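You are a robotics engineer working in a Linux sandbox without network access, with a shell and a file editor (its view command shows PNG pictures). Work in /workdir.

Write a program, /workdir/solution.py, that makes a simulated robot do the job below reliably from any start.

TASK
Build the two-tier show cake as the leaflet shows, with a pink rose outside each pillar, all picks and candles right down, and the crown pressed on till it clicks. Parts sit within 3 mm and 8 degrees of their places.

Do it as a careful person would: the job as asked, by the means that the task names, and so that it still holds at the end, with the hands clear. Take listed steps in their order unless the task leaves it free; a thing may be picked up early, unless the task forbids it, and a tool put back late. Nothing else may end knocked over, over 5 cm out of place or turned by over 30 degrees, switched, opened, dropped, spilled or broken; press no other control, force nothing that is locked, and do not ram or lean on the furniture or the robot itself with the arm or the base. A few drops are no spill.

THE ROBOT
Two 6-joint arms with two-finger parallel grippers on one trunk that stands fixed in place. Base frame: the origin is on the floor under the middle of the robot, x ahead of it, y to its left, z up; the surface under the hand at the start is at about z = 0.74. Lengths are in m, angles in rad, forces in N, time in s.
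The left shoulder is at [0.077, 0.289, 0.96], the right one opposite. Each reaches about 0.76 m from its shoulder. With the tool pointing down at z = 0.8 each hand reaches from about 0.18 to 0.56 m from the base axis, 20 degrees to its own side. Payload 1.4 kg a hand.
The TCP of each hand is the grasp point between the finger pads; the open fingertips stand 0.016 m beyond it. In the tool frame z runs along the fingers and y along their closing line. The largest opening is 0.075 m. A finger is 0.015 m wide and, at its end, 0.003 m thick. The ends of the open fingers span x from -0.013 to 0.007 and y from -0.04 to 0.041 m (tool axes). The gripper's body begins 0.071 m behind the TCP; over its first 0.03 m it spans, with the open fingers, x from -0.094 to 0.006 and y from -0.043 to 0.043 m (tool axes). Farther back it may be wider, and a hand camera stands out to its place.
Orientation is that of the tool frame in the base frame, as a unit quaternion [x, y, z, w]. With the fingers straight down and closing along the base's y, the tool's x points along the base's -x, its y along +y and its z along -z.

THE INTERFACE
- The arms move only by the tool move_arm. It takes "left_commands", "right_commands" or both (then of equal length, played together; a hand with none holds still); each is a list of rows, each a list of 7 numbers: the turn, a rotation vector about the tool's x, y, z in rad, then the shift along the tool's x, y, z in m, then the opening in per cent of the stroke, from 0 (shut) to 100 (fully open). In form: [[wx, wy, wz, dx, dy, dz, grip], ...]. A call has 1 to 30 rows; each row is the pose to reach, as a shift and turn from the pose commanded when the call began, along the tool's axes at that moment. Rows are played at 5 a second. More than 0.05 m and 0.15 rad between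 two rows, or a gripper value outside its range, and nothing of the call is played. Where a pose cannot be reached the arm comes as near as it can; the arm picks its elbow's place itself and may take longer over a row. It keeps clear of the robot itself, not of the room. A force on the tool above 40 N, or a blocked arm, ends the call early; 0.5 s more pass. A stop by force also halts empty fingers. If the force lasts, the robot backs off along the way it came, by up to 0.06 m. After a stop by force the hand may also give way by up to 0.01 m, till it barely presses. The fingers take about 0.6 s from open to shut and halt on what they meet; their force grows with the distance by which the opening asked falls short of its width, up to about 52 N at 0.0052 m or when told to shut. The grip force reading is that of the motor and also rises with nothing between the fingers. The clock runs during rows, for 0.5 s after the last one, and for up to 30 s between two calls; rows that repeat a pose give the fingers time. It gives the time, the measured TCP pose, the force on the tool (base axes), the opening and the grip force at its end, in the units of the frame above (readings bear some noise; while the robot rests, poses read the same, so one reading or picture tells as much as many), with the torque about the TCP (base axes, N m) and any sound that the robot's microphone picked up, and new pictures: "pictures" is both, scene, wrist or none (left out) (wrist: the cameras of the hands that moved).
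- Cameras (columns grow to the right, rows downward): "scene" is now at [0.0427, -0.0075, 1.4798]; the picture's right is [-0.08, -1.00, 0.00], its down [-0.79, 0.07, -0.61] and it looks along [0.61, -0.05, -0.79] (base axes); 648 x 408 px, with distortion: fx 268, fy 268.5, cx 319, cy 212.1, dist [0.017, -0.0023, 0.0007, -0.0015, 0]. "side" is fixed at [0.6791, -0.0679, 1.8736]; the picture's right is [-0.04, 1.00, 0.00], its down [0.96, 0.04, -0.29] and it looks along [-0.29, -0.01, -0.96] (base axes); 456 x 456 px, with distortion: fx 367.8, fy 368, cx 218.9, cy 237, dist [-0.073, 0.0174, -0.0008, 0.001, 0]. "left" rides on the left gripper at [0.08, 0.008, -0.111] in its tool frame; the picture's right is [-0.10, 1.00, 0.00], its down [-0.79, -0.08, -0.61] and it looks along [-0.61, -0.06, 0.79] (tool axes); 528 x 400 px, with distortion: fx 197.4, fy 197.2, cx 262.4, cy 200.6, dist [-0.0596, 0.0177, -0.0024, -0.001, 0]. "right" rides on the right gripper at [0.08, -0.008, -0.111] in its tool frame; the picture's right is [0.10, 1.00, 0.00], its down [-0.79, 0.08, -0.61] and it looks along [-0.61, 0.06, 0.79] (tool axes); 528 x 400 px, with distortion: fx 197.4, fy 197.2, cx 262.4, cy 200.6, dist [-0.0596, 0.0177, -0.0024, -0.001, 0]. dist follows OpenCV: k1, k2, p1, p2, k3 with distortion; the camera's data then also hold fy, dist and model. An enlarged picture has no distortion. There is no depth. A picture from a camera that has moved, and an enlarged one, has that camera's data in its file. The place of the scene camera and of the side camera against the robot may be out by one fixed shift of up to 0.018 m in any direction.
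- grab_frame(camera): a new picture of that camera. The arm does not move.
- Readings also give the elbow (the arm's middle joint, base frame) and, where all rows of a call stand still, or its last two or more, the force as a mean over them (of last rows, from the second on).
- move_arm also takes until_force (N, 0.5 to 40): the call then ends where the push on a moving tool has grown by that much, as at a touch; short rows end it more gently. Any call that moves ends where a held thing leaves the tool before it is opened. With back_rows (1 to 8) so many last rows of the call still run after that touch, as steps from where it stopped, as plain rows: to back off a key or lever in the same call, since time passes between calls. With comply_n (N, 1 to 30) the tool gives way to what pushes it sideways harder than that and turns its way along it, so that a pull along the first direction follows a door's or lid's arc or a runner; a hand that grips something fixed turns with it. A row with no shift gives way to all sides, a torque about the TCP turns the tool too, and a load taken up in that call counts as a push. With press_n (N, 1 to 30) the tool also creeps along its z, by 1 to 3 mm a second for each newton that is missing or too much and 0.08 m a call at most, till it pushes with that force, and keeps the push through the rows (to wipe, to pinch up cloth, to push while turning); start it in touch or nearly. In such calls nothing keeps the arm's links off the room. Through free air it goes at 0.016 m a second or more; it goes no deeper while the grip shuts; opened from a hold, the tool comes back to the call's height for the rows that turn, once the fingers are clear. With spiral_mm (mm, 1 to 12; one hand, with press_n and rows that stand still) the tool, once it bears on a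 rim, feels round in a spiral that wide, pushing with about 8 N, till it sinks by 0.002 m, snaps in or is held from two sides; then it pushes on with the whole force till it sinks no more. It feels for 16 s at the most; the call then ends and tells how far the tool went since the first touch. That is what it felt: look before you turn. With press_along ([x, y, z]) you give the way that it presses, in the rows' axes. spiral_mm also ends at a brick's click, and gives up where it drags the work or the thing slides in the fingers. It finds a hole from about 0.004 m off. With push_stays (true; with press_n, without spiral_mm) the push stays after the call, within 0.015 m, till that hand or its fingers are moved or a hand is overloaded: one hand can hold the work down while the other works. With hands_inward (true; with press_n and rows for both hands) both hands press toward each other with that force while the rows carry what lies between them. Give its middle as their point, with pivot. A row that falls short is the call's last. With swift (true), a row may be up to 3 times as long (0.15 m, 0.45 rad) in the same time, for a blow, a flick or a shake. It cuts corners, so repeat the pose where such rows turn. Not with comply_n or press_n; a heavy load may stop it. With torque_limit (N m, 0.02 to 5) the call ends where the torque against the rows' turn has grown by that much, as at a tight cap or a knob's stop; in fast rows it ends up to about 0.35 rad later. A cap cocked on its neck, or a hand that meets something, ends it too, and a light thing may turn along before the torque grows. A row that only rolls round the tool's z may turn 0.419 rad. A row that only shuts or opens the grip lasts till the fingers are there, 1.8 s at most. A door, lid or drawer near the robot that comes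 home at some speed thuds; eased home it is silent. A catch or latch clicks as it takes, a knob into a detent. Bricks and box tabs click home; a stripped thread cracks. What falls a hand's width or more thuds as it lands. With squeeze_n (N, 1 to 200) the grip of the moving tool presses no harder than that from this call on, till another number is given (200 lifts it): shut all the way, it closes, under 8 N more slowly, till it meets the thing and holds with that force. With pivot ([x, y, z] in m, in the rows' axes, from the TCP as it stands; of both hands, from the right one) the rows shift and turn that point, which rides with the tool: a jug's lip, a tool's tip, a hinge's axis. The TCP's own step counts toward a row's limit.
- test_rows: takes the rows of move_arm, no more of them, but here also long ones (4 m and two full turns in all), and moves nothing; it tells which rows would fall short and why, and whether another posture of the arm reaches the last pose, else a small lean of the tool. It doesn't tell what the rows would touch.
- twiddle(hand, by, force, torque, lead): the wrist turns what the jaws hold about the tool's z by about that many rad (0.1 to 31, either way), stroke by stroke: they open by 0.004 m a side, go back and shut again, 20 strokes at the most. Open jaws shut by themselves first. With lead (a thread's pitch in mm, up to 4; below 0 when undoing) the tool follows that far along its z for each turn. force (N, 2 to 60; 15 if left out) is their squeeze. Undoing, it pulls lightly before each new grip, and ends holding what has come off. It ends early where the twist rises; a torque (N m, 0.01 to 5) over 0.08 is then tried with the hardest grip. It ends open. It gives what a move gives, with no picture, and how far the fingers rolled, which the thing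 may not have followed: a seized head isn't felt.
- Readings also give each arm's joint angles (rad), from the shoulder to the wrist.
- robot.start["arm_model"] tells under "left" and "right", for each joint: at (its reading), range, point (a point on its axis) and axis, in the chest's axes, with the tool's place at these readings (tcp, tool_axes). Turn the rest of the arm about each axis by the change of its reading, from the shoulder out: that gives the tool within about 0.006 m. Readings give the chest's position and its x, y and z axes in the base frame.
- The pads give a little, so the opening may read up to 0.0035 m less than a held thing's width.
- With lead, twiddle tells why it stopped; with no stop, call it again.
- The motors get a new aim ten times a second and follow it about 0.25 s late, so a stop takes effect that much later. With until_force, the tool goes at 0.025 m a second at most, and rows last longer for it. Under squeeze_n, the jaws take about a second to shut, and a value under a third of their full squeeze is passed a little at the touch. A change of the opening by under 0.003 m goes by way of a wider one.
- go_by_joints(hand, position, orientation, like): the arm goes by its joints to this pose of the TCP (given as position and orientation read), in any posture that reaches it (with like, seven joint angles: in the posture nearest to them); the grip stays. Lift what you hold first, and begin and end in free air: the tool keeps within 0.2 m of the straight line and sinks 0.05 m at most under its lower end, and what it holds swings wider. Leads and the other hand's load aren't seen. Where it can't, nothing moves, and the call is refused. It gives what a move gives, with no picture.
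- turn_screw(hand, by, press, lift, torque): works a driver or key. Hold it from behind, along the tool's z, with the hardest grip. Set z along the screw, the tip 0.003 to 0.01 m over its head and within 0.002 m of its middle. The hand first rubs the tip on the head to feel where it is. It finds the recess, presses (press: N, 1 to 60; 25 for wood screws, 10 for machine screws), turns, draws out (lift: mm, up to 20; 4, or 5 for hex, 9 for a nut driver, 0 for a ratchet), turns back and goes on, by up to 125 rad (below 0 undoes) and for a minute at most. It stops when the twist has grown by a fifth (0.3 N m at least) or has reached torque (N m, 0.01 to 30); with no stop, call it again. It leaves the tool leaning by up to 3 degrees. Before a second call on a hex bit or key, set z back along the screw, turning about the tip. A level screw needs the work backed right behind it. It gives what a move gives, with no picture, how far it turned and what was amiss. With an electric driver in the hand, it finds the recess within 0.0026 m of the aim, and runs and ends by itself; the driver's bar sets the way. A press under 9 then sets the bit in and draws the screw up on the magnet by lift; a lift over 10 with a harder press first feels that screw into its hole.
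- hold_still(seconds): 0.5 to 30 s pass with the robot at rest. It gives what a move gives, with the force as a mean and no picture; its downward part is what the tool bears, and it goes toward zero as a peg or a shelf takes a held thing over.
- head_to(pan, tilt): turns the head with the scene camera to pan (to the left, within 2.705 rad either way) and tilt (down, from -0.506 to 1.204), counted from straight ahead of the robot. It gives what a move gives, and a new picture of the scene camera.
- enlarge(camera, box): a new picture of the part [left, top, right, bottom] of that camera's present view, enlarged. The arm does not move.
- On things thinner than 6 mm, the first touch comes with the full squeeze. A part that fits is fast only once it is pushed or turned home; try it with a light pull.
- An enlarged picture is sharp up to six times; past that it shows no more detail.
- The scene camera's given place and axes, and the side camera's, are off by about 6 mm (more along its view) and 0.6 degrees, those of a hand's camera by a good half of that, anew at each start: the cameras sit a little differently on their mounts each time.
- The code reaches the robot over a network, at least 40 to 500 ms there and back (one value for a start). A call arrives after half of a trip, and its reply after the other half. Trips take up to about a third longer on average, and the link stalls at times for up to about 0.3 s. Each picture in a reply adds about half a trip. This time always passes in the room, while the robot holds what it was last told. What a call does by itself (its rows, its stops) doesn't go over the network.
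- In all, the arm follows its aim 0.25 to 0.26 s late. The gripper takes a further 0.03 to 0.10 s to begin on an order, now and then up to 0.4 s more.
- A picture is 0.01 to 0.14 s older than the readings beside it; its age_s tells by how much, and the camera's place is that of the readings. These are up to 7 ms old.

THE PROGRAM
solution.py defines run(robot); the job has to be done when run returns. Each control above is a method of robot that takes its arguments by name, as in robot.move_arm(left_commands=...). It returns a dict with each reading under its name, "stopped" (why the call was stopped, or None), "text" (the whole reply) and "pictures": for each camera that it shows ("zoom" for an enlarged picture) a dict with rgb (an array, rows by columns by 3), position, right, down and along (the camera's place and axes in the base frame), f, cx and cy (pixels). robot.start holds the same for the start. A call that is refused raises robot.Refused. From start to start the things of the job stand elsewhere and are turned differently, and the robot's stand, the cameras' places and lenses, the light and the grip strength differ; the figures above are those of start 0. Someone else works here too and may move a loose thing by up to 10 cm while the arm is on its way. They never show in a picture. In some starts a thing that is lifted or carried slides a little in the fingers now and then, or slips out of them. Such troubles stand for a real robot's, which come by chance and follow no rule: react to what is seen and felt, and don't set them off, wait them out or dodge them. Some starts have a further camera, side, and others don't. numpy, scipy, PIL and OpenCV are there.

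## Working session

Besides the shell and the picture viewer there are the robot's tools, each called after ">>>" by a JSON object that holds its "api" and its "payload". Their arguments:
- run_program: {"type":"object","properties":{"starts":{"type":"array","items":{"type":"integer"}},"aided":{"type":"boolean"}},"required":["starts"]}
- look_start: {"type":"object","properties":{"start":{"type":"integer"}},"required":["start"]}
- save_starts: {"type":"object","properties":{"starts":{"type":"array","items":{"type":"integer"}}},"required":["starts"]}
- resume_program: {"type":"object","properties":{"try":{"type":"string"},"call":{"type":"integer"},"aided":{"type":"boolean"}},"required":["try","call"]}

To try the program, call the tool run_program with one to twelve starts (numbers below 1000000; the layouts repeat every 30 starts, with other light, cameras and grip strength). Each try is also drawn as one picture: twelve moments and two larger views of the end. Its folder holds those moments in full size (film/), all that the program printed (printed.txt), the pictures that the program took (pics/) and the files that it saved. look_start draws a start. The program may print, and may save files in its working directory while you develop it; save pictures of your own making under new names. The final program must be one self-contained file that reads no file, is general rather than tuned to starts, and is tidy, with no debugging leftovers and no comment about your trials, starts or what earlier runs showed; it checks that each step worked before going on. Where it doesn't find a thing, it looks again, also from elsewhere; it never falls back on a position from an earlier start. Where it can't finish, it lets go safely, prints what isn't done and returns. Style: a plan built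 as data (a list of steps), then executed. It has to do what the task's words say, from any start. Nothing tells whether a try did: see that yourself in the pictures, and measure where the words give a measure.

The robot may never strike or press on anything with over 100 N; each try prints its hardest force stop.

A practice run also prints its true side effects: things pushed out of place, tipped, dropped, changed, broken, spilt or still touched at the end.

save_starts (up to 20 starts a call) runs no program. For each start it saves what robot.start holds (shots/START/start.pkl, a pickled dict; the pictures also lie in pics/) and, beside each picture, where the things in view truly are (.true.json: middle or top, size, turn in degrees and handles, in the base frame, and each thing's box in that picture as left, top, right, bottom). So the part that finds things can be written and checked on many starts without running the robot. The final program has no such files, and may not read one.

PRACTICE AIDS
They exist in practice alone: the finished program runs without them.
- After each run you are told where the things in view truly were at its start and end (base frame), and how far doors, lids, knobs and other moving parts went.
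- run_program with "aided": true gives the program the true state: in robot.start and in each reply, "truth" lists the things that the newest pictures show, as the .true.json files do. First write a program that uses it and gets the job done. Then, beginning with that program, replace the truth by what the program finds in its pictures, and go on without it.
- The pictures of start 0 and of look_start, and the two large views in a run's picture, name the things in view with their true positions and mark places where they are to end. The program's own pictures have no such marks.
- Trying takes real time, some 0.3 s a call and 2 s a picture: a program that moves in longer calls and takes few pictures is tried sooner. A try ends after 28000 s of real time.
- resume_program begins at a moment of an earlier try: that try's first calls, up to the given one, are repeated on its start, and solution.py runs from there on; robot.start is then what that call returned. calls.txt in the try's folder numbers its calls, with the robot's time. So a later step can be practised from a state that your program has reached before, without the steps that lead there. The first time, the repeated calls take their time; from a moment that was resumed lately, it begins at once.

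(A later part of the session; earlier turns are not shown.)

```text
   at 0.94 [ 0.9 -1.3  0.9] z 0.7 err [  0.   -1.9 -19.3]
   at 0.89 [ 0.7 -0.5  0.2] z 0.9 err [ 0.8 -0.8  0.5]
   width 0.0287
   tier [4, 5, 6, 7] 9 [ 2.5 -1.4  0.3] 1.0 0.8057
   held 0.62 0.65 moved [-0.5  0.1 -0.3] [-0.   0.5] * tilt 0.2 err [-0.9  1.  -9.5]
   held 0.62 0.65 moved [-0.9 -0.1 -0.2] [-0.2  0.8] - tilt 1.1 err [ 1.3  0.6 -1.8]
   held 0.6 0.64 moved [-0.8 -0.1 -0.2] [-0.2  0.7] - tilt 1.0 err [ 0.4  0.  -0. ]
   depth 4.4 [0.1 0.3] full 28.2 off [ 1.2 -0.4]
   pressed 3 0.1
   seated 0.65 [ 0.1 -0.7  0.5]
pink rose 3 [0.4221 0.3466 0.748 ] t 237.1 161
   plan 3.4 [28.  0. 40.]
   above 0.86 [0.4233 0.3488 0.7481] [1.2 2.2 0.1]
   at 0.87 [ 0.2 -0.2  0.2] z 0.2 err [  0.9  -0.7 -19.1]
   at 0.85 [ 0.  -0.1  0.6] z 0.8 err [-0.9 -0.5  0.7]
   width 0.0284
   tier [3, 4, 7, 9, 10, 11] 8 [-1.3  2.5  1.4] 0.78 0.8072
   held 0.65 0.68 moved [-1.4  0.7 -0. ] [0.4 1. ] * tilt 1.4 err [ 3.5  0.8 -6.3]
   held 0.64 0.68 moved [-0.1  0.7 -0.2] [0.6 0.3] * tilt 0.9 err [-2.7 -0.6 -6.4]
   held 0.67 0.68 moved [-0.7  0.7 -0.1] [0.4 0.6] * tilt 0.6 err [-1.7 -0.2 -6.4]
   held 0.65 0.7 moved [-0.4  0.7 -0.2] [0.5 0.5] * tilt 0.6 err [-1.3 -0.1 -6.4]
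   held 0.65 0.68 moved [-1.2  0.6 -0. ] [0.4 0.9] * tilt 0.9 err [ 0.5  0.8 -5.4]
   depth 8.3 [-0.8  1.1] full 27.6 off [-0.6 -0.1]
   pressed 3 -0.4
   seated 0.82 [-0.2  0.8  0.7]
CRASH 189 275.8 IndexError('list index out of range') [('g', 1402), ('set_parts', 1171)]
cpu 29

start 10: the program ran to its end; ended at 1007 s after 575 calls; force stops 0; side effects: none; picture: runs/023_start10/film.png
truly, at the start (base frame, m): lower cake tier middle [0.492, -0.006, 0.773], turned -83.0 degrees; pink sugar rose middle [0.36, 0.324, 0.774], turned -84.0 degrees; yellow sugar rose middle [0.366, 0.266, 0.774], turned -84.0 degrees; yellow sugar rose middle [0.372, 0.208, 0.774], turned -84.0 degrees; pink sugar rose middle [0.418, 0.329, 0.774], turned -84.0 degrees; yellow sugar rose middle [0.424, 0.272, 0.774], turned -84.0 degrees; yellow sugar rose middle [0.429, 0.214, 0.774], turned -84.0 degrees; pink sugar rose middle [0.475, 0.335, 0.774], turned -84.0 degrees; yellow sugar rose middle [0.481, 0.278, 0.774], turned -84.0 degrees; yellow sugar rose middle [0.487, 0.22, 0.774], turned -84.0 degrees; cake pillar middle [0.533, 0.341, 0.785], turned -84.0 degrees; cake pillar middle [0.539, 0.284, 0.785], turned -84.0 degrees; cake pillar middle [0.545, 0.226, 0.785], turned -84.0 degrees; upper cake tier middle [0.505, -0.333, 0.804], turned -85.0 degrees; blue cake candle middle [0.34, -0.282, 0.778], turned -85.0 degrees; blue cake candle middle [0.344, -0.326, 0.778], turned -85.0 degrees
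truly, at the end (base frame, m): lower cake tier middle [0.492, -0.006, 0.773], turned -83.0 degrees; pink sugar rose middle [0.441, 0.062, 0.804], turned -119.0 degrees; yellow sugar rose middle [0.41, 0.013, 0.804], turned -116.0 degrees; yellow sugar rose middle [0.497, 0.079, 0.804], turned -95.0 degrees; pink sugar rose middle [0.459, -0.085, 0.804], turned -61.0 degrees; yellow sugar rose middle [0.417, -0.045, 0.804], turned -103.0 degrees; yellow sugar rose middle [0.55, 0.056, 0.804], turned -87.0 degrees; pink sugar rose middle [0.577, 0.004, 0.804], turned -68.0 degrees; yellow sugar rose middle [0.518, -0.087, 0.804], turned -91.0 degrees; yellow sugar rose middle [0.564, -0.052, 0.804], turned -149.0 degrees; cake pillar middle [0.467, 0.028, 0.815], turned -103.0 degrees; cake pillar middle [0.476, -0.044, 0.815], turned -101.0 degrees; cake pillar middle [0.534, 0.0, 0.815], turned -98.0 degrees; upper cake tier middle [0.493, -0.005, 0.9], turned -83.0 degrees; blue cake candle middle [0.462, -0.029, 0.91], turned -54.0 degrees; blue cake candle middle [0.457, 0.011, 0.91], turned -41.0 degrees
] [0.6 0. ] - tilt 0.9 err [-1.1 -0.2 -2.5]
   held 0.63 0.63 moved [0.9 0.2 0.6] [0.7 0.1] * tilt 1.1 err [ 0.3 -1.4 -7. ]
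   held 0.62 0.64 moved [0.9 0.1 0.6] [0.6 0.1] * tilt 1.1 err [ 0.6 -0.9 -6.2]
   depth 7.7 [-0.2  0.4] full 17.8 off [0.3 0.3]
   pressed 3 -1.1
   seated 0.71 [-0.7  0.   0.7]
candle 0 [ 0.345  -0.3791  0.748 ] t 863.0 495
   plan 0.0 [28.  0.  0.]
   above 0.82 [ 0.3451 -0.3798  0.7488] [ 0.2 -0.7  0.8]
   at 0.86 [ 0.3 -0.7 -0.2] z 0.6 err [  0.2   0.  -19.7]
   at 0.88 [0.4 0.8 0.3] z 0.9 err [ 0.4  0.1 -0.7]
   width 0.0103
   tier [0, 4, 5] 3 [-0.4  2.4 -0.6] 0.83 0.8981
   held 0.56 0.57 moved [ 0.2 -0.2 -0.1] [0.  0.2] * tilt 0.2 err [ -0.6   0.3 -11.2]
   held 0.55 0.57 moved [ 0.3 -0.3 -0.1] [0.  0.2] * tilt 0.3 err [-1.1  0.  -9.2]
   held 0.56 0.59 moved [ 0.5 -0.3 -0.2] [-0.   0.1] * tilt 0.9 err [ 0.9  0.1 -3.9]
   depth 5.2 [-0.1  0.2] full 18.5 off [0.3 0.3]
   pressed 3 0.1
   seated 0.74 [ 0.3  0.2 -0.4]
candle 4 [ 0.3422 -0.3353  0.748 ] t 908.0 520
   plan 0.0 [28.  0.  0.]
   above 0.82 [ 0.3426 -0.3359  0.7485] [ 0.3 -0.6  0.5]
   at 0.88 [ 0.4 -0.4 -0. ] z 0.4 err [  0.   -0.3 -19.1]
   at 0.88 [ 0.1  0.1 -0.1] z 0.4 err [-0.2  0.2 -1.7]
   width 0.0105
   tier [4, 5] 2 [ 0.4 -0.7  0.3] 0.83 0.8984
   held 0.54 0.55 moved [ 0.3 -0.4  0. ] [ 0.  -0.2] * tilt 0.5 err [  0.5  -0.4 -11.4]
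   held 0.53 0.55 moved [ 0.1 -0.2 -0.1] [0.2 0.2] * tilt 0.2 err [-1.5  0.2 -9.7]
   held 0.56 0.57 moved [ 0.  -0.2 -0.1] [0.3 0.2] * tilt 0.7 err [-0.2  1.  -4.2]
   depth 9.6 [-0.4 -0.2] full 18.2 off [0.1 0.3]
   pressed 3 -0.4
   seated 0.81 [0.2 0.5 0.1]
candle 5 [ 0.3393 -0.2916  0.748 ] t 951.8 544
   plan 0.0 [28.  0.  0.]
   above 0.88 [ 0.3399 -0.2913  0.7481] [0.6 0.2 0.1]
   at 0.91 [ 0.1 -0.2  0.4] z 0.5 err [ -1.    0.1 -20. ]
   at 0.89 [ 0.6 -0.2 -0.1] z 0.5 err [ 1.4 -0.8  0.7]
   width 0.0108
   tier [5] 1 [ 0.  -0.3 -0. ] 1.0 0.8984
   held 0.58 0.61 moved [ 0.4 -0.3 -0.3] [0.2 0.1] * tilt 0.2 err [ -0.5  -0.4 -10.4]
   held 0.59 0.62 moved [ 0.7 -0.3 -0.4] [0.2 0.1] * tilt 0.0 err [-1.1 -0.3 -7.5]
   held 0.6 0.63 moved [ 0.8 -0.3 -0.4] [0.2 0. ] * tilt 0.1 err [-0.8  0.3 -6. ]
   depth 8.6 [-0.2 -0.6] full 18.6 off [ 0.9 -0.5]
   pressed 3 -0.3
   seated 0.79 [-0.1 -0.4  0. ]
== crown 568 994.6
crown t 994.6 568
   plan 0.0 [28.  0.  0.]
   above 0.1 [ 0.3783 -0.4275  0.7662] [ 7.  -3.4  0.2]
CRASH 572 1003.5 Trouble('the crown is not where it was') [('g', 1402), ('set_crown', 1293), ('take', 1030)]
cpu 76

start 11: the program ran to its end; ended at 1215 s after 597 calls; force stops 0; side effects: none; picture: runs/023_start11/film.png
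truly, at the start (base frame, m): lower cake tier middle [0.474, 0.007, 0.773], turned -83.0 degrees; pink sugar rose middle [0.366, 0.332, 0.774], turned -95.0 degrees; yellow sugar rose middle [0.361, 0.274, 0.774], turned -95.0 degrees; yellow sugar rose middle [0.356, 0.217, 0.774], turned -95.0 degrees; pink sugar rose middle [0.423, 0.327, 0.774], turned -95.0 degrees; yellow sugar rose middle [0.418, 0.269, 0.774], turned -95.0 degrees; yellow sugar rose middle [0.413, 0.212, 0.774], turned -95.0 degrees; pink sugar rose middle [0.481, 0.322, 0.774], turned -95.0 degrees; yellow sugar rose middle [0.476, 0.264, 0.774], turned -95.0 degrees; yellow sugar rose middle [0.471, 0.207, 0.774], turned -95.0 degrees; cake pillar middle [0.539, 0.317, 0.785], turned -95.0 degrees; cake pillar middle [0.534, 0.259, 0.785], turned -95.0 degrees; cake pillar middle [0.529, 0.202, 0.785], turned -95.0 degrees; upper cake tier middle [0.528, -0.295, 0.804], turned -78.0 degrees; blue cake candle middle [0.359, -0.263, 0.778], turned -78.0 degrees; blue cake candle middle [0.368, -0.306, 0.778], turned -78.0 degrees
truly, at the end (base frame, m): lower cake tier middle [0.474, 0.007, 0.773], turned -83.0 degrees; pink sugar rose middle [0.423, 0.074, 0.804], turned -135.0 degrees; yellow sugar rose middle [0.392, 0.025, 0.804], turned -130.0 degrees; yellow sugar rose middle [0.478, 0.092, 0.804], turned -106.0 degrees; pink sugar rose middle [0.442, -0.071, 0.804], turned 155.0 degrees; yellow sugar rose middle [0.399, -0.032, 0.804], turned -105.0 degrees; yellow sugar rose middle [0.532, 0.07, 0.804], turned -88.0 degrees; pink sugar rose middle [0.559, 0.018, 0.804], turned -150.0 degrees; yellow sugar rose middle [0.5, -0.074, 0.804], turned -131.0 degrees; yellow sugar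 rose middle [0.546, -0.039, 0.804], turned -87.0 degrees; cake pillar middle [0.517, 0.013, 0.815], turned -160.0 degrees; cake pillar middle [0.449, 0.041, 0.815], turned -105.0 degrees; cake pillar middle [0.459, -0.032, 0.815], turned -104.0 degrees; upper cake tier middle [0.475, 0.008, 0.9], turned -83.0 degrees; blue cake candle middle [0.444, -0.016, 0.91], turned -47.0 degrees; blue cake candle middle [0.439, 0.023, 0.91], turned -37.0 degrees
 tier [2] 1 [-0.7 -0.  -0. ] 1.0 0.8985
   held 0.51 0.53 moved [-0.2  1.3 -1.3] [ 0.3 -0.4] * tilt 1.1 err [-0.  -0.4 -9.8]
   held 0.53 0.56 moved [-0.2  1.3 -1.3] [ 0.3 -0.5] * tilt 1.1 err [-1.3 -0.4 -9.4]
   held 0.52 0.56 moved [-0.1  1.2 -1.3] [ 0.  -0.6] * tilt 0.6 err [-0.8 -0.2 -5. ]
   depth 8.2 [-0.8  1.2] full 18.1 off [ 0.  -0.3]
   pressed 3 -0.5
   seated 0.78 [-0.1 -0.4 -0.5]
== crown 535 1059.4
crown t 1059.4 535
   plan 0.0 [28.  0.  0.]
   above 0.57 [ 0.4254 -0.3791  0.7651] [ 0.5  0.8 -0.9]
   at 0.59 [0.6 0.5 0.2] z -0.8 err [  0.1   0.8 -20. ]
   at 0.66 [ 0.1  0.2 -0.1] z -0.9 err [-0.5  1.  -0.5]
   at 0.65 [0.1 0.2 0.2] z -0.6 err [ 0.1 -0.1  0.2]
   width 0.0271
   post 0.73 [ 3.  -0.8 -1. ]
   held 0.44 0.46 moved [-0.1  0.9 -0.4] [-0.7  0.6] post 0.75 [-0.2  1.  -0.7] tilt 1.2 err [  0.3  -0.1 -11.1]
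   held 0.44 0.47 moved [ 0.1  0.8 -0.4] [-0.7  0.4] post 0.61 [ 0.6  0.5 -0.1] tilt 1.8 err [-0.4 -0.4 -0.5]
   depth 0.6 [1.5 0. ] then 0.9   BLOCKED
   held 0.43 0.46 moved [ 0.   0.8 -0.4] [-0.7  0.4] post 0.66 [ 0.3 -1.7 -0.5] tilt 1.4 err [ 3.3 -0.6 -6.6]
   held 0.43 0.46 moved [-0.3  0.8 -0.3] [-0.6  0.5] post 0.76 [-0.1  0.4 -0.5] tilt 1.0 err [ -1.    0.1 -10.9]
   held 0.44 0.47 moved [ 0.   0.8 -0.3] [-0.7  0.3] post 0.64 [-0.   0.  -0.5] tilt 1.3 err [-0.5 -0.4 -2.1]
   depth 0.2 [ 0.7 -0.6] then 0.2   BLOCKED
   held 0.44 0.46 moved [ 0.   0.8 -0.4] [-0.8  0.4] post 0.71 [-0.7 -1.3 -0.8] tilt 0.9 err [  0.4  -1.  -10.6]
   held 0.43 0.46 moved [ 0.   0.8 -0.4] [-0.8  0.4] post 0.71 [-0.2 -0.5 -0.7] tilt 1.3 err [-0.3 -0.9 -7.9]
   held 0.48 0.49 moved [ 0.1  0.8 -0.4] [-0.8  0.3] post 0.58 [0.5 0.1 0.1] tilt 1.8 err [ 1.4 -0.3 -0.4]
   held 0.45 0.46 moved [ 0.1  0.8 -0.4] [-0.7  0.2] post 0.62 [-0.1  0.7 -0.5] tilt 1.7 err [-0.6  0.8 -3.4]
   depth -0.4 [ 1.3 -0.8] then -0.1   BLOCKED
   held 0.43 0.46 moved [-0.1  0.8 -0.4] [-0.7  0.3] post 0.76 [-0.   0.5 -0.5] tilt 1.1 err [  1.2  -0.1 -10.6]
   held 0.43 0.47 moved [-0.1  0.8 -0.3] [-0.7  0.3] post 0.69 [ 0.   0.4 -0.4] tilt 1.1 err [ 0.5 -0.2 -5.1]
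   depth 0.3 [ 1.4 -0.7] then 0.1   BLOCKED
   held 0.44 0.45 moved [-0.   0.9 -0.4] [-0.6  0.3] post 0.7 [-0.3 -0.4 -0.6] tilt 0.9 err [ 1.4 -0.5 -9.5]
   held 0.45 0.46 moved [-0.1  0.8 -0.4] [-0.7  0.3] post 0.69 [-0.  -0.5 -0.6] tilt 0.8 err [ 0.3 -0.4 -7.6]
   depth 6.3 [1.1 0.1]   !! 592 1201.5 None ['heard: snap']
 full 7.4 off [-1.   1.4]
post 0.46 [-0.  -0.3 -0. ]    seated 0.61 [-0.8 -0.1 -1.4] 0.7
cpu 121

start 12: the program ran to its end; ended at 346 s after 194 calls; force stops 0; side effects: none; picture: runs/023_start12/film.png
truly, at the start (base frame, m): lower cake tier middle [0.513, -0.002, 0.773], turned -78.0 degrees; pink sugar rose middle [0.373, 0.308, 0.774], turned -90.0 degrees; yellow sugar rose middle [0.373, 0.25, 0.774], turned -90.0 degrees; yellow sugar rose middle [0.373, 0.192, 0.774], turned -90.0 degrees; pink sugar rose middle [0.431, 0.308, 0.774], turned -90.0 degrees; yellow sugar rose middle [0.431, 0.25, 0.774], turned -90.0 degrees; yellow sugar rose middle [0.431, 0.192, 0.774], turned -90.0 degrees; pink sugar rose middle [0.489, 0.308, 0.774], turned -90.0 degrees; yellow sugar rose middle [0.489, 0.25, 0.774], turned -90.0 degrees; yellow sugar rose middle [0.489, 0.192, 0.774], turned -90.0 degrees; cake pillar middle [0.547, 0.308, 0.785], turned -90.0 degrees; cake pillar middle [0.547, 0.25, 0.785], turned -90.0 degrees; cake pillar middle [0.547, 0.192, 0.785], turned -90.0 degrees; upper cake tier middle [0.49, -0.314, 0.804], turned -90.0 degrees; blue cake candle middle [0.331, -0.248, 0.778], turned -90.0 degrees; blue cake candle middle [0.331, -0.292, 0.778], turned -90.0 degrees
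truly, at the end (base frame, m): lower cake tier middle [0.513, -0.002, 0.773], turned -78.0 degrees; pink sugar rose middle [0.373, 0.308, 0.774], turned -90.0 degrees; yellow sugar rose middle [0.373, 0.25, 0.774], turned -90.0 degrees; yellow sugar rose middle [0.373, 0.192, 0.774], turned -90.0 degrees; pink sugar rose middle [0.486, -0.083, 0.804], turned -92.0 degrees; yellow sugar rose middle [0.431, 0.25, 0.774], turned -90.0 degrees; yellow sugar rose middle [0.431, 0.192, 0.774], turned -90.0 degrees; pink sugar rose middle [0.596, 0.015, 0.804], turned -68.0 degrees; yellow sugar rose middle [0.489, 0.25, 0.774], turned -90.0 degrees; yellow sugar rose middle [0.489, 0.192, 0.774], turned -90.0 degrees; cake pillar middle [0.485, 0.03, 0.815], turned -104.0 degrees; cake pillar middle [0.5, -0.041, 0.815], turned -103.0 degrees; cake pillar middle [0.554, 0.007, 0.815], turned -88.0 degrees; upper cake tier middle [0.49, -0.314, 0.804], turned -90.0 degrees; blue cake candle middle [0.331, -0.248, 0.778], turned -90.0 degrees; blue cake candle middle [0.331, -0.292, 0.778], turned -90.0 degrees
-0.3]
   pressed 3 -1.1
   seated 0.77 [ 0.8 -0.9  0.1]
pillar 1 [0.549  0.3195 0.748 ] t 206.2 111
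   plan 0.5 [ 24. -20.   0.]
   above 0.89 [0.5495 0.3189 0.7467] [ 0.5 -0.6 -1.3]
   at 0.9 [ 0.6 -1.1 -0.3] z -1.6 err [ -1.3  -0.6 -22.3]
   at 0.84 [-0.3  1.3 -0. ] z -1.6 err [-1.3 -0.7 -0.5]
   width 0.0208
   tier [1, 3, 4, 5, 6, 7, 8, 9] 10 [-0.6 -0.5 -0.7] 0.8 0.8054
   held 0.53 0.54 moved [-0.2 -1.  -1.4] [-0.9  0.1] * tilt 0.9 err [ -0.4   1.6 -10.9]
   held 0.57 0.58 moved [-0.1 -1.3 -1.3] [-1.2 -0.1] - tilt 0.8 err [ 1.   0.1 -2.2]
   held 0.57 0.58 moved [-0.  -1.3 -1.3] [-1.2 -0.2] * tilt 0.8 err [-0.7  0.1 -3.1]
   depth 8.4 [-0.5  0. ] full 28.0 off [ 1.4 -0.1]
   pressed 3 -0.3
   seated 0.82 [0.6 0.8 0.1]
== pink roses 135 248.2
pink rose 3 [0.4914 0.318  0.748 ] t 248.2 135
   plan 6.3 [ 36. -30.  20.]
   above 0.92 [0.4925 0.3167 0.7479] [ 1.1 -1.3 -0.1]
   at 0.95 [0.2 0.7 0.3] z 0.2 err [  0.2  -0.6 -18.8]
   at 0.92 [ 0.4 -0.7 -0. ] z 0.2 err [ 1.3 -0.6 -0.2]
   width 0.0288
   tier [3, 4, 10, 11] 9 [ 0.6  0.9 -0.3] 1.0 0.8051
   held 0.82 0.82 moved [-1.2  0.1  0.1] [0.2 0.8] * tilt 1.1 err [ 2.8  2.2 -6.8]
   held 0.74 0.76 moved [-1.2 -0.   0. ] [-0.1  0.9] - tilt 1.0 err [ 1.2  0.4 -0.9]
   held 0.81 0.82 moved [-1.3  0.1  0.1] [0.2 0.8] - tilt 0.8 err [-0.2  1.4 -3.7]
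   held 0.82 0.83 moved [-1.2  0.1  0.1] [0.1 0.8] * tilt 1.1 err [-1.2 -2.  -3.8]
   held 0.81 0.83 moved [-1.2  0.   0.1] [0.1 0.8] * tilt 0.9 err [-0.1 -1.5 -4.4]
   depth 4.2 [-0.5  0.1] full 27.3 off [-0.9 -0.2]
   pressed 3 0.1
   seated 0.74 [ 0.1 -0.7  0.8]
pink rose 9 [0.4336 0.3168 0.748 ] t 295.4 163
   plan 4.9 [44.  0. 40.]
   above 0.85 [0.4364 0.3184 0.7485] [2.8 1.5 0.5]
   at 0.75 [-0.2 -0.8  0.6] z 1.2 err [  0.9   0.5 -18.8]
   at 0.44 [-0.2  0.7 -0.2] z 1.0 err [-1.2 -0.1  0.3]
   width 0.0289
   tier [5, 6, 8, 9, 10] 8 [0.2 0.5 2.7] 0.62 0.8077
   held 0.68 0.71 moved [ 0.   0.2 -0.3] [0.2 0.2] * tilt 0.9 err [ 2.   0.5 -9.9]
   held 0.65 0.7 moved [ 0.2  0.3 -0.2] [0.4 0.1] * tilt 0.7 err [ 2.9 -0.8 -4. ]
   held 0.72 0.75 moved [ 0.3  0.2 -0.2] [0.3 0.1] * tilt 0.6 err [-3.4  0.4 -3.9]
   held 0.65 0.68 moved [ 0.2  0.3 -0.1] [0.5 0.1] * tilt 1.2 err [-0.3 -1.5 -1.6]
   held 0.67 0.68 moved [ 0.3  0.3 -0.2] [0.5 0.1] * tilt 1.0 err [ 0.3 -1.2 -2.2]
   depth 4.6 [ 1.2 -1.1] full 26.9 off [-0.6 -1.7]
   pressed 3 -1.7
   seated 0.72 [-0.5 -0.7  0.7]
CRASH 191 344.3 IndexError('list index out of range') [('g', 1402), ('set_parts', 1171)]
cpu 29

start 14: the program ran to its end; ended at 316 s after 194 calls; force stops 0; side effects: none; picture: runs/023_start14/film.png
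truly, at the start (base frame, m): lower cake tier middle [0.488, -0.006, 0.773], turned -98.0 degrees; pink sugar rose middle [0.359, 0.309, 0.774], turned -86.0 degrees; yellow sugar rose middle [0.363, 0.251, 0.774], turned -86.0 degrees; yellow sugar rose middle [0.368, 0.193, 0.774], turned -86.0 degrees; pink sugar rose middle [0.417, 0.313, 0.774], turned -86.0 degrees; yellow sugar rose middle [0.421, 0.255, 0.774], turned -86.0 degrees; yellow sugar rose middle [0.425, 0.197, 0.774], turned -86.0 degrees; pink sugar rose middle [0.475, 0.317, 0.774], turned -86.0 degrees; yellow sugar rose middle [0.479, 0.259, 0.774], turned -86.0 degrees; yellow sugar rose middle [0.483, 0.201, 0.774], turned -86.0 degrees; cake pillar middle [0.533, 0.321, 0.785], turned -86.0 degrees; cake pillar middle [0.537, 0.264, 0.785], turned -86.0 degrees; cake pillar middle [0.541, 0.206, 0.785], turned -86.0 degrees; upper cake tier middle [0.49, -0.296, 0.804], turned -97.0 degrees; blue cake candle middle [0.34, -0.21, 0.778], turned -97.0 degrees; blue cake candle middle [0.335, -0.254, 0.778], turned -97.0 degrees
truly, at the end (base frame, m): lower cake tier middle [0.488, -0.006, 0.773], turned -98.0 degrees; pink sugar rose middle [0.359, 0.309, 0.774], turned -86.0 degrees; yellow sugar rose middle [0.363, 0.251, 0.774], turned -86.0 degrees; yellow sugar rose middle [0.368, 0.193, 0.774], turned -86.0 degrees; pink sugar rose middle [0.436, -0.073, 0.804], turned -93.0 degrees; yellow sugar rose middle [0.421, 0.255, 0.774], turned -86.0 degrees; yellow sugar rose middle [0.425, 0.197, 0.774], turned -86.0 degrees; pink sugar rose middle [0.572, -0.017, 0.804], turned -89.0 degrees; yellow sugar rose middle [0.479, 0.259, 0.774], turned -86.0 degrees; yellow sugar rose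 middle [0.483, 0.201, 0.774], turned -86.0 degrees; cake pillar middle [0.472, 0.033, 0.815], turned -102.0 degrees; cake pillar middle [0.462, -0.038, 0.815], turned -103.0 degrees; cake pillar middle [0.53, -0.011, 0.815], turned -99.0 degrees; upper cake tier middle [0.49, -0.296, 0.804], turned -97.0 degrees; blue cake candle middle [0.34, -0.21, 0.778], turned -97.0 degrees; blue cake candle middle [0.335, -0.254, 0.778], turned -97.0 degrees
n 0.3 [ 28. -20.   0.]
   above 0.9 [0.522  0.3384 0.7466] [-0.3  1.1 -1.4]
   at 0.9 [ 0.3  0.  -0.1] z -1.5 err [ -0.7  -1.2 -18.1]
   at 0.86 [ 0.3 -1.3 -0. ] z -1.6 err [ 0.  -1.   0.2]
   at 0.87 [ 0.1 -0.6  0.3] z -1.3 err [ 1.5 -0.3  1.6]
   width 0.0208
   tier [2, 3, 5, 6, 7, 8, 9, 10, 11] 10 [-0.6 -0.7 -0.2] 0.9 0.8062
   held 0.48 0.48 moved [ 0.5  1.2 -0.2] [ 0.7 -0.1] * tilt 1.2 err [ -0.4  -0.4 -11.7]
   held 0.55 0.55 moved [ 0.5  1.  -0.3] [ 0.5 -0. ] - tilt 0.8 err [ 0.4  0.3 -3.4]
   depth 7.8 [-0.5  2.3] full 27.9 off [0.4 1.6]
   pressed 3 -0.5
   seated 0.79 [0.2 1.  0.2]
== pink roses 130 222.5
pink rose 6 [0.4652 0.3306 0.748 ] t 222.5 130
   plan 3.9 [ 32. -30.   0.]
   above 0.9 [0.4647 0.3309 0.7479] [-0.4  0.3 -0.1]
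   at 0.94 [ 0.3 -0.2 -0. ] z -0.1 err [  0.3  -0.1 -19.5]
   at 0.93 [ 0.4 -0.6  0.4] z 0.2 err [ 0.3 -0.3 -0.4]
   width 0.0287
   tier [3, 4, 5, 6, 7] 9 [ 1.9 -2.2 -0.8] 1.0 0.8053
   held 0.65 0.69 moved [-0.   1.   0.3] [0.7 0.5] * tilt 1.3 err [ 0.1 -1.7 -7.4]
   held 0.65 0.68 moved [-0.5  0.7  0.2] [0.5 0.8] * tilt 1.2 err [-2.1  0.4 -5.5]
   held 0.64 0.65 moved [-0.4  0.7  0.3] [0.5 0.7] - tilt 1.3 err [-0.6  0.2 -5.3]
   depth 6.8 [-0.   0.9] full 28.1 off [-0.2 -0.6]
   pressed 3 -0.3
   seated 0.91 [0.2 0.1 1.1]
pink rose 3 [0.4079 0.3243 0.748 ] t 261.3 154
   plan 3.9 [32.  0. 40.]
   above 0.91 [0.4074 0.3264 0.7482] [-0.5  2.2  0.2]
   at 0.89 [-0.1 -0.1  0.6] z 0.8 err [ -0.7  -0.5 -18.8]
   at 0.85 [-0.1 -0.4  0.2] z 1.0 err [-0.4 -1.2  1.6]
   at 0.86 [ 0.2 -0.   0.5] z 1.5 err [ 1.9 -0.6  2.5]
   at 0.85 [ 0.  -0.2  0.3] z 1.8 err [-0.5 -0.6  1.4]
   width 0.0286
   tier [3, 5, 7, 9, 10, 11] 8 [-0.3  5.   1.9] 0.78 0.8073
   held 0.69 0.74 moved [ 0.5  1.3 -0.5] [ 0.7 -0.2] * tilt 1.9 err [ 0.7 -2.  -4.2]
   held 0.7 0.75 moved [ 0.7  1.3 -0.5] [ 0.9 -0.4] * tilt 1.6 err [-0.3 -1.3 -4.9]
   held 0.7 0.72 moved [ 0.6  1.2 -0.5] [ 0.7 -0.3] * tilt 1.5 err [ 0.5 -1.1 -5.6]
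   held 0.68 0.69 moved [-1.2  1.1 -0.3] [0.4 0.7] * tilt 1.6 err [ 1.3 -0.7 -3.9]
   held 0.68 0.69 moved [-0.7  1.1 -0.4] [0.5 0.5] * tilt 0.8 err [-1.5  1.5 -4.1]
   held 0.76 0.76 moved [-1.5  1.2 -0.3] [0.6 0.9] - tilt 1.7 err [ 1.9 -0.9  0.4]
   held 0.68 0.7 moved [-1.3  1.1 -0.3] [0.5 0.8] - tilt 1.2 err [-0.5  0.1 -2.9]
   depth 2.9 [ 0.6 -0.4] then 5.5 full 27.0 off [-0.6  0.3]
   pressed 3 -0.4
   seated 0.81 [-0.2 -0.   1.3]
CRASH 191 314.9 IndexError('list index out of range') [('g', 1402), ('set_parts', 1171)]
cpu 27

start 15: the program ran to its end; ended at 935 s after 621 calls; force stops 0; side effects: none; picture: runs/023_start15/film.png
truly, at the start (base frame, m): lower cake tier middle [0.507, -0.031, 0.773], turned -91.0 degrees; pink sugar rose middle [0.344, 0.309, 0.774], turned -77.0 degrees; yellow sugar rose middle [0.357, 0.253, 0.774], turned -77.0 degrees; yellow sugar rose middle [0.37, 0.196, 0.774], turned -77.0 degrees; pink sugar rose middle [0.4, 0.322, 0.774], turned -77.0 degrees; yellow sugar rose middle [0.413, 0.266, 0.774], turned -77.0 degrees; yellow sugar rose middle [0.426, 0.209, 0.774], turned -77.0 degrees; pink sugar rose middle [0.457, 0.335, 0.774], turned -77.0 degrees; yellow sugar rose middle [0.47, 0.279, 0.774], turned -77.0 degrees; yellow sugar rose middle [0.483, 0.222, 0.774], turned -77.0 degrees; cake pillar middle [0.513, 0.348, 0.785], turned -77.0 degrees; cake pillar middle [0.526, 0.292, 0.785], turned -77.0 degrees; cake pillar middle [0.539, 0.235, 0.785], turned -77.0 degrees; upper cake tier middle [0.495, -0.29, 0.804], turned -92.0 degrees; blue cake candle middle [0.339, -0.217, 0.778], turned -92.0 degrees; blue cake candle middle [0.337, -0.261, 0.778], turned -92.0 degrees
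truly, at the end (base frame, m): lower cake tier middle [0.507, -0.031, 0.773], turned -91.0 degrees; pink sugar rose middle [0.466, 0.043, 0.804], turned -110.0 degrees; yellow sugar rose middle [0.428, -0.001, 0.804], turned -108.0 degrees; yellow sugar rose middle [0.427, -0.059, 0.804], turned -102.0 degrees; pink sugar rose middle [0.464, -0.104, 0.804], turned -65.0 degrees; yellow sugar rose middle [0.523, 0.053, 0.804], turned -89.0 degrees; yellow sugar rose middle [0.573, 0.023, 0.804], turned -92.0 degrees; pink sugar rose middle [0.592, -0.032, 0.804], turned -83.0 degrees; yellow sugar rose middle [0.521, -0.115, 0.804], turned -86.0 degrees; yellow sugar rose middle [0.572, -0.086, 0.804], turned -92.0 degrees; cake pillar middle [0.486, 0.006, 0.815], turned -98.0 degrees; cake pillar middle [0.485, -0.067, 0.815], turned -107.0 degrees; cake pillar middle [0.549, -0.032, 0.815], turned -90.0 degrees; upper cake tier middle [0.506, -0.032, 0.9], turned -91.0 degrees; blue cake candle middle [0.472, -0.011, 0.91], turned -74.0 degrees; blue cake candle middle [0.506, -0.072, 0.91], turned -75.0 degrees
 -0.2] * tilt 0.6 err [-5.8 -1.8 -8.3]
   held 0.58 0.59 moved [ 0.1  0.2 -0.1] [-0.3 -0.1] * tilt 1.0 err [-1.3 -1.2 -4.8]
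   held 0.6 0.59 moved [ 0.2  0.2 -0.2] [-0.2 -0.1] * tilt 1.1 err [-0.6 -0.3 -5.2]
   depth 7.8 [ 0.2 -0.2] full 19.7 off [-1.1  0. ]
   pressed 3 0.3
   seated 0.8 [-0.8 -0.1 -2. ]
candle 2 [ 0.3588 -0.2549  0.748 ] t 799.1 543
   plan 0.0 [28.  0.  0.]
   above 0.88 [ 0.3593 -0.2525  0.7481] [0.5 2.4 0.1]
   at 0.88 [ 0.2  1.  -0.4] z -0.2 err [  1.7   2.  -20.7]
   at 0.87 [ 0.1  0.3 -0. ] z -0.3 err [-0.  -0.3 -0.2]
   width 0.0105
   tier [1, 2] 2 [ 0.2 -1.3 -1. ] 0.83 0.8999
   held 0.57 0.59 moved [0.6 0.  0. ] [-0.1  0.2] * tilt 0.3 err [-3.3 -1.4 -5.5]
   held 0.58 0.6 moved [ 0.6  0.1 -0. ] [-0.1  0.2] * tilt 1.1 err [-0.5  0.  -5.9]
   depth 6.4 [-0.1  0.4] full 19.1 off [ 0.1 -0.5]
   pressed 3 -0.3
   seated 0.78 [ 0.2  0.1 -1.4]
candle 1 [ 0.3573 -0.2989  0.748 ] t 835.7 566
   plan 0.0 [28.  0.  0.]
   above 0.84 [ 0.3577 -0.2975  0.7481] [0.4 1.4 0.1]
   at 0.86 [ 0.4  0.7 -0.1] z -0.1 err [ -0.5   1.7 -20.3]
   at 0.86 [ 0.5  1.  -0.2] z -0.2 err [ 0.4  1.4 -0.4]
   at 0.88 [-0.  -0.2 -0.2] z -0.4 err [-0.   0.1  0.5]
   width 0.0104
   tier [1] 1 [-2.5 -1.8 -0.2] 0.83 0.8997
   held 0.6 0.61 moved [ 0.1  0.2 -0.1] [0.1 0.2] * tilt 0.4 err [ -0.4  -0.8 -11.2]
   held 0.6 0.61 moved [ 0.2  0.2 -0.1] [0.2 0.1] * tilt 0.3 err [-1.6 -0.5 -9.3]
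   held 0.56 0.58 moved [ 0.2  0.2 -0.2] [0.1 0.1] * tilt 1.1 err [-0.5 -0.2 -3.2]
   depth 5.8 [ 0.5 -1.4] full 19.2 off [ 1.2 -0.7]
   pressed 3 -0.1
   seated 0.79 [ 0.6 -0.4 -0.4]
== crown 593 874.7
crown t 874.7 593
   plan 0.1 [32.  0.  0.]
   above 0.66 [ 0.3815 -0.345   0.7645] [ 2.2  1.  -1.5]
   at 0.71 [ 1.   0.8 -0.5] z -2.0 err [ -0.1   1.1 -20.7]
   at 0.73 [ 0.4  0.7 -0.2] z -2.1 err [-0.4  1.1  0.5]
   at 0.74 [ 0.1 -0.7 -0.1] z -2.3 err [0.2 0.  0.7]
   width 0.027
   post 0.44 [-2.   0.4 -0.4]
   held 0.55 0.55 moved [0.6 0.4 0.2] [0.  0.1] post 0.21 [-0.3  1.8 -0. ] tilt 3.0 err [6.7 1.1 4.6]
   held 0.55 0.55 moved [0.7 0.3 0.1] [-0.1  0.2] post 0.71 [ 2.6 -0.6  0.4] tilt 0.9 err [-4.8 -2.1 -8.6]
   held 0.51 0.52 moved [0.4 0.3 0.2] [-0.1  0.1] post 0.67 [ 2.4 -1.7  0.4] tilt 0.5 err [-0.2 -1.6 -6.3]
   held 0.52 0.52 moved [0.4 0.4 0.2] [-0.   0.1] post 0.63 [ 2.6 -1.7  0.4] tilt 0.9 err [ 0.6 -0.6 -3.6]
   depth 6.7 [ 0.6 -0. ]   !! 616 923.7 None ['heard: snap']
 full 9.4 off [-1.4  0.3]
post 0.44 [ 1.3 -1.6  0. ]    seated 0.64 [ 0.9 -0.1 -1.6] 0.3
cpu 102

start 16: the program ran to its end; ended at 361 s after 266 calls; force stops 0; side effects: cake yellow rose is still touched; picture: runs/023_start16/film.png
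truly, at the start (base frame, m): lower cake tier middle [0.487, -0.007, 0.773], turned -97.0 degrees; pink sugar rose middle [0.352, 0.316, 0.774], turned -88.0 degrees; yellow sugar rose middle [0.354, 0.258, 0.774], turned -88.0 degrees; yellow sugar rose middle [0.356, 0.2, 0.774], turned -88.0 degrees; pink sugar rose middle [0.41, 0.318, 0.774], turned -88.0 degrees; yellow sugar rose middle [0.412, 0.26, 0.774], turned -88.0 degrees; yellow sugar rose middle [0.414, 0.202, 0.774], turned -88.0 degrees; pink sugar rose middle [0.468, 0.32, 0.774], turned -88.0 degrees; yellow sugar rose middle [0.47, 0.262, 0.774], turned -88.0 degrees; yellow sugar rose middle [0.472, 0.204, 0.774], turned -88.0 degrees; cake pillar middle [0.526, 0.322, 0.785], turned -88.0 degrees; cake pillar middle [0.528, 0.264, 0.785], turned -88.0 degrees; cake pillar middle [0.53, 0.206, 0.785], turned -88.0 degrees; upper cake tier middle [0.514, -0.331, 0.804], turned -100.0 degrees; blue cake candle middle [0.369, -0.238, 0.778], turned -100.0 degrees; blue cake candle middle [0.361, -0.281, 0.778], turned -100.0 degrees
truly, at the end (base frame, m): lower cake tier middle [0.487, -0.007, 0.773], turned -97.0 degrees; pink sugar rose middle [0.453, 0.071, 0.804], turned -124.0 degrees; yellow sugar rose middle [0.354, 0.258, 0.774], turned -88.0 degrees; yellow sugar rose middle [0.356, 0.2, 0.774], turned -88.0 degrees; pink sugar rose middle [0.436, -0.075, 0.804], turned -73.0 degrees; yellow sugar rose middle [0.412, 0.26, 0.774], turned -88.0 degrees; yellow sugar rose middle [0.414, 0.202, 0.774], turned -88.0 degrees; pink sugar rose middle [0.554, -0.004, 0.821], turned -121.0 degrees; yellow sugar rose middle [0.47, 0.262, 0.774], turned -88.0 degrees; yellow sugar rose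 middle [0.528, -0.056, 0.873], turned -104.0 degrees; cake pillar middle [0.47, 0.031, 0.815], turned -106.0 degrees; cake pillar middle [0.462, -0.04, 0.815], turned -107.0 degrees; cake pillar middle [0.528, -0.012, 0.815], turned -109.0 degrees; upper cake tier middle [0.514, -0.331, 0.804], turned -100.0 degrees; blue cake candle middle [0.369, -0.238, 0.778], turned -100.0 degrees; blue cake candle middle [0.361, -0.281, 0.778], turned -100.0 degrees
OCKED
   held 0.41 0.5 moved [ 2.3 -0.4  1.3] [-0.1 -0.6] - tilt 9.9 err [ -7.8  -1.2 -19.7]
   held 0.4 0.47 moved [ 1.9 -0.4  1.3] [-0.2 -0.3] - tilt 7.9 err [ 0.4 -0.7 -4.9]
   held 0.35 0.36 moved [ 1.6 -0.3  1.2] [-0.1 -0.2] - tilt 7.7 err [ 0.9  0.1 -3.1]
   held 0.33 0.4 moved [ 1.6 -0.3  1.2] [-0.1 -0.2] - tilt 8.1 err [-0.8 -0.4 -2.1]
   depth 6.9 [-0.4 -0.1] full 24.6 off [ 2.8 -0.4]
   pressed 3 0.5
   seated 0.48 [0.3 2.  4.3]
pink rose 3 [0.3816 0.3353 0.748 ] t 270.9 198
   plan 4.4 [ 40. -30.  30.]
   above 0.9 [0.3823 0.3315 0.7492] [ 0.6 -3.7  1.2]
   at 0.91 [-0.5 -0.4  1.5] z 2.7 err [ -1.4  -0.  -18.2]
   at 0.89 [-0.2 -0.   0.6] z 3.3 err [-1.  -0.7  0.5]
   width 0.0283
   tier [3, 4, 5, 7, 8, 9] 8 [-11.4   8.3  -1.6] 0.86 0.8073
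   held 0.67 0.69 moved [-0.3 -0.5 -0.1] [ 0.2 -0.1] * tilt 0.4 err [-1.9  0.4 -9.4]
   held 0.62 0.69 moved [-0.4 -0.5 -0.1] [-0.   0.1] * tilt 0.2 err [-0.9 -0.2 -4.8]
   held 0.63 0.72 moved [-0.2 -0.5 -0.1] [ 0.1 -0.1] - tilt 0.5 err [-0.   0.1 -3. ]
   depth 4.7 [ 2.4 -1.8] full 28.1 off [ 3.8 -1.1]
   pressed 3 0.3
   seated 0.86 [ 0.2 -0.1  1.9]
pink rose 9 [0.3237 0.331  0.748 ] t 305.4 222
   plan 2.4 [28.  0.  0.]
   above 0.86 [0.3228 0.3319 0.7486] [-0.9  0.9  0.6]
   at 0.86 [-0.1 -0.3  1.2] z 1.8 err [ -0.8   1.7 -17.8]
   at 0.82 [-0.1  0.9  1.4] z 3.2 err [-2.3  1.5  0.5]
   at 0.82 [-0.8  0.3  0.1] z 3.3 err [-0.2  0.9  1.9]
   width 0.0287
   tier [5, 7, 8, 9, 10, 11] 7 [-1.2 -1.2 -1.4] 0.89 0.8059
   held 0.65 0.68 moved [-0.3 -0.7 -0.2] [-0.2  0.2] * tilt 1.1 err [-1.6  0.3 -9.4]
   held 0.74 0.75 moved [-1.8 -0.3 -0. ] [0.3 1.1] * tilt 0.8 err [ 1.1  0.4 -3.6]
   held 0.76 0.78 moved [-1.9 -0.2 -0. ] [0.4 1.1] - tilt 0.9 err [ 1.7  0.4 -2.6]
   held 0.71 0.75 moved [-1.9 -0.3  0. ] [0.3 1.1] * tilt 0.8 err [ 0.6  0.3 -3.6]
   depth 6.9 [-0.8  0.4] full 27.6 off [-0.7  0.1]
   pressed 3 0.5
   seated 0.83 [-0.2 -0.1  1.4]
== yellow roses 250 341.3
yellow rose 5 [0.4476 0.2248 0.748 ] t 341.3 250
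   plan 2.5 [ 28. -10.   0.]
   above 0.9 [0.447  0.2238 0.7484] [-0.6 -1.   0.4]
   at 0.93 [-0.3 -0.9  0.4] z 0.8 err [ -0.9  -0.1 -17.6]
   at 0.94 [-0.1 -0.2  0.5] z 1.3 err [-2.2  0.  -0.6]
   at 0.94 [-0.3  0.3  0.1] z 1.4 err [-0.1  0.7  0.7]
   width 0.0286
   tier [4, 5, 7] 6 [ 8.6 -7.2  2. ] 0.8 0.8079
CRASH 263 360.1 Trouble('a place is out of reach') [('g', 1402), ('set_parts', 1176), ('insert', 1157), ('enter', 1115), ('steer', 712), ('go', 695), ('line', 674), ('joints', 631)]
cpu 37

start 17: the program ran to its end; ended at 417 s after 251 calls; force stops 0; side effects: cake yellow rose is still touched; picture: runs/023_start17/film.png
truly, at the start (base frame, m): lower cake tier middle [0.524, -0.028, 0.773], turned -89.0 degrees; pink sugar rose middle [0.365, 0.322, 0.774], turned -93.0 degrees; yellow sugar rose middle [0.362, 0.264, 0.774], turned -93.0 degrees; yellow sugar rose middle [0.359, 0.206, 0.774], turned -93.0 degrees; pink sugar rose middle [0.423, 0.319, 0.774], turned -93.0 degrees; yellow sugar rose middle [0.42, 0.261, 0.774], turned -93.0 degrees; yellow sugar rose middle [0.417, 0.203, 0.774], turned -93.0 degrees; pink sugar rose middle [0.481, 0.316, 0.774], turned -93.0 degrees; yellow sugar rose middle [0.478, 0.258, 0.774], turned -93.0 degrees; yellow sugar rose middle [0.475, 0.2, 0.774], turned -93.0 degrees; cake pillar middle [0.539, 0.313, 0.785], turned -93.0 degrees; cake pillar middle [0.536, 0.255, 0.785], turned -93.0 degrees; cake pillar middle [0.533, 0.197, 0.785], turned -93.0 degrees; upper cake tier middle [0.512, -0.294, 0.804], turned -69.0 degrees; blue cake candle middle [0.34, -0.288, 0.778], turned -69.0 degrees; blue cake candle middle [0.355, -0.33, 0.778], turned -69.0 degrees
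truly, at the end (base frame, m): lower cake tier middle [0.524, -0.028, 0.773], turned -89.0 degrees; pink sugar rose middle [0.481, 0.045, 0.804], turned -128.0 degrees; yellow sugar rose middle [0.362, 0.263, 0.774], turned -93.0 degrees; yellow sugar rose middle [0.359, 0.206, 0.774], turned -93.0 degrees; pink sugar rose middle [0.482, -0.103, 0.804], turned -59.0 degrees; yellow sugar rose middle [0.42, 0.261, 0.774], turned -93.0 degrees; yellow sugar rose middle [0.417, 0.203, 0.774], turned -93.0 degrees; pink sugar rose middle [0.609, -0.027, 0.804], turned -65.0 degrees; yellow sugar rose middle [0.478, 0.258, 0.774], turned -93.0 degrees; yellow sugar rose middle [0.585, -0.081, 0.84], turned 165.0 degrees; cake pillar middle [0.503, -0.064, 0.815], turned -166.0 degrees; cake pillar middle [0.503, 0.007, 0.815], turned -101.0 degrees; cake pillar middle [0.566, -0.028, 0.815], turned -93.0 degrees; upper cake tier middle [0.512, -0.294, 0.804], turned -69.0 degrees; blue cake candle middle [0.34, -0.288, 0.778], turned -69.0 degrees; blue cake candle middle [0.355, -0.33, 0.778], turned -69.0 degrees
 -0.3
   seated 0.09 [ 0.  -0.2  1.1]
pink rose 9 [0.4257 0.3268 0.748 ] t 283.4 166
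   plan 5.4 [ 36. -40.  40.]
   above 0.93 [0.4281 0.3247 0.7482] [ 2.4 -2.   0.2]
   at 0.94 [ 0.4 -0.6  0.9] z 1.1 err [  1.2  -0.9 -18.7]
   at 0.89 [ 0.5 -0.3  0.1] z 1.2 err [ 0.  -2.  -0.8]
   at 0.89 [ 0.3 -0.1 -0.2] z 1.0 err [-0.4  1.3  1. ]
   at 0.89 [0.1 0.9 0.1] z 1.1 err [0.3 1.2 0.7]
   at 0.88 [ 0.2 -0.6  0. ] z 1.1 err [0.7 0.4 1. ]
   width 0.0283
   tier [5, 6, 7, 8, 9, 11] 8 [-0.2  0.7  1. ] 0.67 0.8072
   held 0.7 0.72 moved [-0.5 -0.1 -0.1] [0.5 0.3] * tilt 0.6 err [-0.7 -0.4 -6.5]
   held 0.69 0.72 moved [-0.6 -0.  -0.1] [0.5 0.3] * tilt 0.7 err [-1.2 -0.4 -6.1]
   held 0.69 0.74 moved [-1.  -0.1 -0.1] [0.3 0.6] - tilt 1.1 err [ 1.8  0.2 -2.8]
   held 0.68 0.73 moved [-0.5 -0.1 -0.1] [0.3 0.3] - tilt 0.8 err [ 0.  -0.9 -1.6]
   depth 2.0 [1.9 0.2] then 7.4 full 28.3 off [ 1.6 -0.9]
   pressed 3 -0.3
   seated 0.87 [ 0.2 -0.9  0.7]
pink rose 6 [0.3676 0.3288 0.748 ] t 333.7 199
   plan 2.4 [28.  0.  0.]
   above 0.86 [0.3698 0.3301 0.7482] [2.1 1.3 0.2]
   at 0.88 [-0.1  0.2  0.3] z 0.5 err [  0.6  -0.6 -21.1]
   at 0.83 [ 0.1 -1.4  0.7] z 1.1 err [ 0.1 -0.8  1.1]
   width 0.0286
   tier [4, 5, 6, 7, 8] 7 [-1.2 -1.3 -1.2] 0.78 0.806
   held 0.66 0.69 moved [-1.7 -0.3 -0. ] [0.2 1. ] * tilt 1.3 err [ 2.8 -0.3 -9.2]
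   held 0.76 0.79 moved [-1.7 -0.3  0. ] [0.1 1. ] * tilt 0.9 err [ 0.  -0.5 -2.3]
   depth -0.4 [1.7 0.7] then -0.1   BLOCKED
   held 0.57 0.62 moved [-0.5 -0.5 -0.2] [-0.   0.5] * tilt 0.7 err [  1.3  -0.1 -11.9]
   held 0.64 0.66 moved [-1.6 -0.3 -0. ] [0.2 1. ] * tilt 0.6 err [-0.1 -0.4 -8.4]
   held 0.67 0.7 moved [-1.7 -0.3 -0. ] [0.1 1.1] * tilt 0.8 err [ 0.6 -0.1 -5.4]
   depth 6.3 [-0.2 -0.7] full 27.7 off [0.1 0.2]
   pressed 3 -0.2
   seated 0.83 [-0.1 -0.   1.3]
== yellow roses 231 385.5
yellow rose 11 [0.4794 0.2097 0.748 ] t 385.5 231
   plan 12.9 [ 52.  50. -30.]
   above 0.86 [0.4849 0.2151 0.7489] [5.5 5.4 0.9]
   at 0.77 [-0.2 -0.9  0.7] z 1.6 err [ -0.2   0.5 -19.4]
   at 0.71 [ 0.  -0.2  1.2] z 2.8 err [-0.  -1.9  1. ]
   at 0.73 [-0.1 -0.1  0.2] z 3.0 err [-0.3 -1.3  1. ]
   at 0.73 [-0.1  0.1 -0.1] z 2.9 err [-0.  -0.7  1.4]
   width 0.028
   tier [10] 6 [-2.6 -5.2  0.6] 0.5 0.8066
   held 0.17 0.18 moved [-0.1 -0.3 -0.1] [0.  0.1] CRASH 248 415.1 Trouble('the yellow rose is not to be seen in the fingers') [('g', 1402), ('set_parts', 1176), ('insert', 1157), ('enter', 1116), ('line_up', 1078), ('in_hand', 1068)]
cpu 35
```

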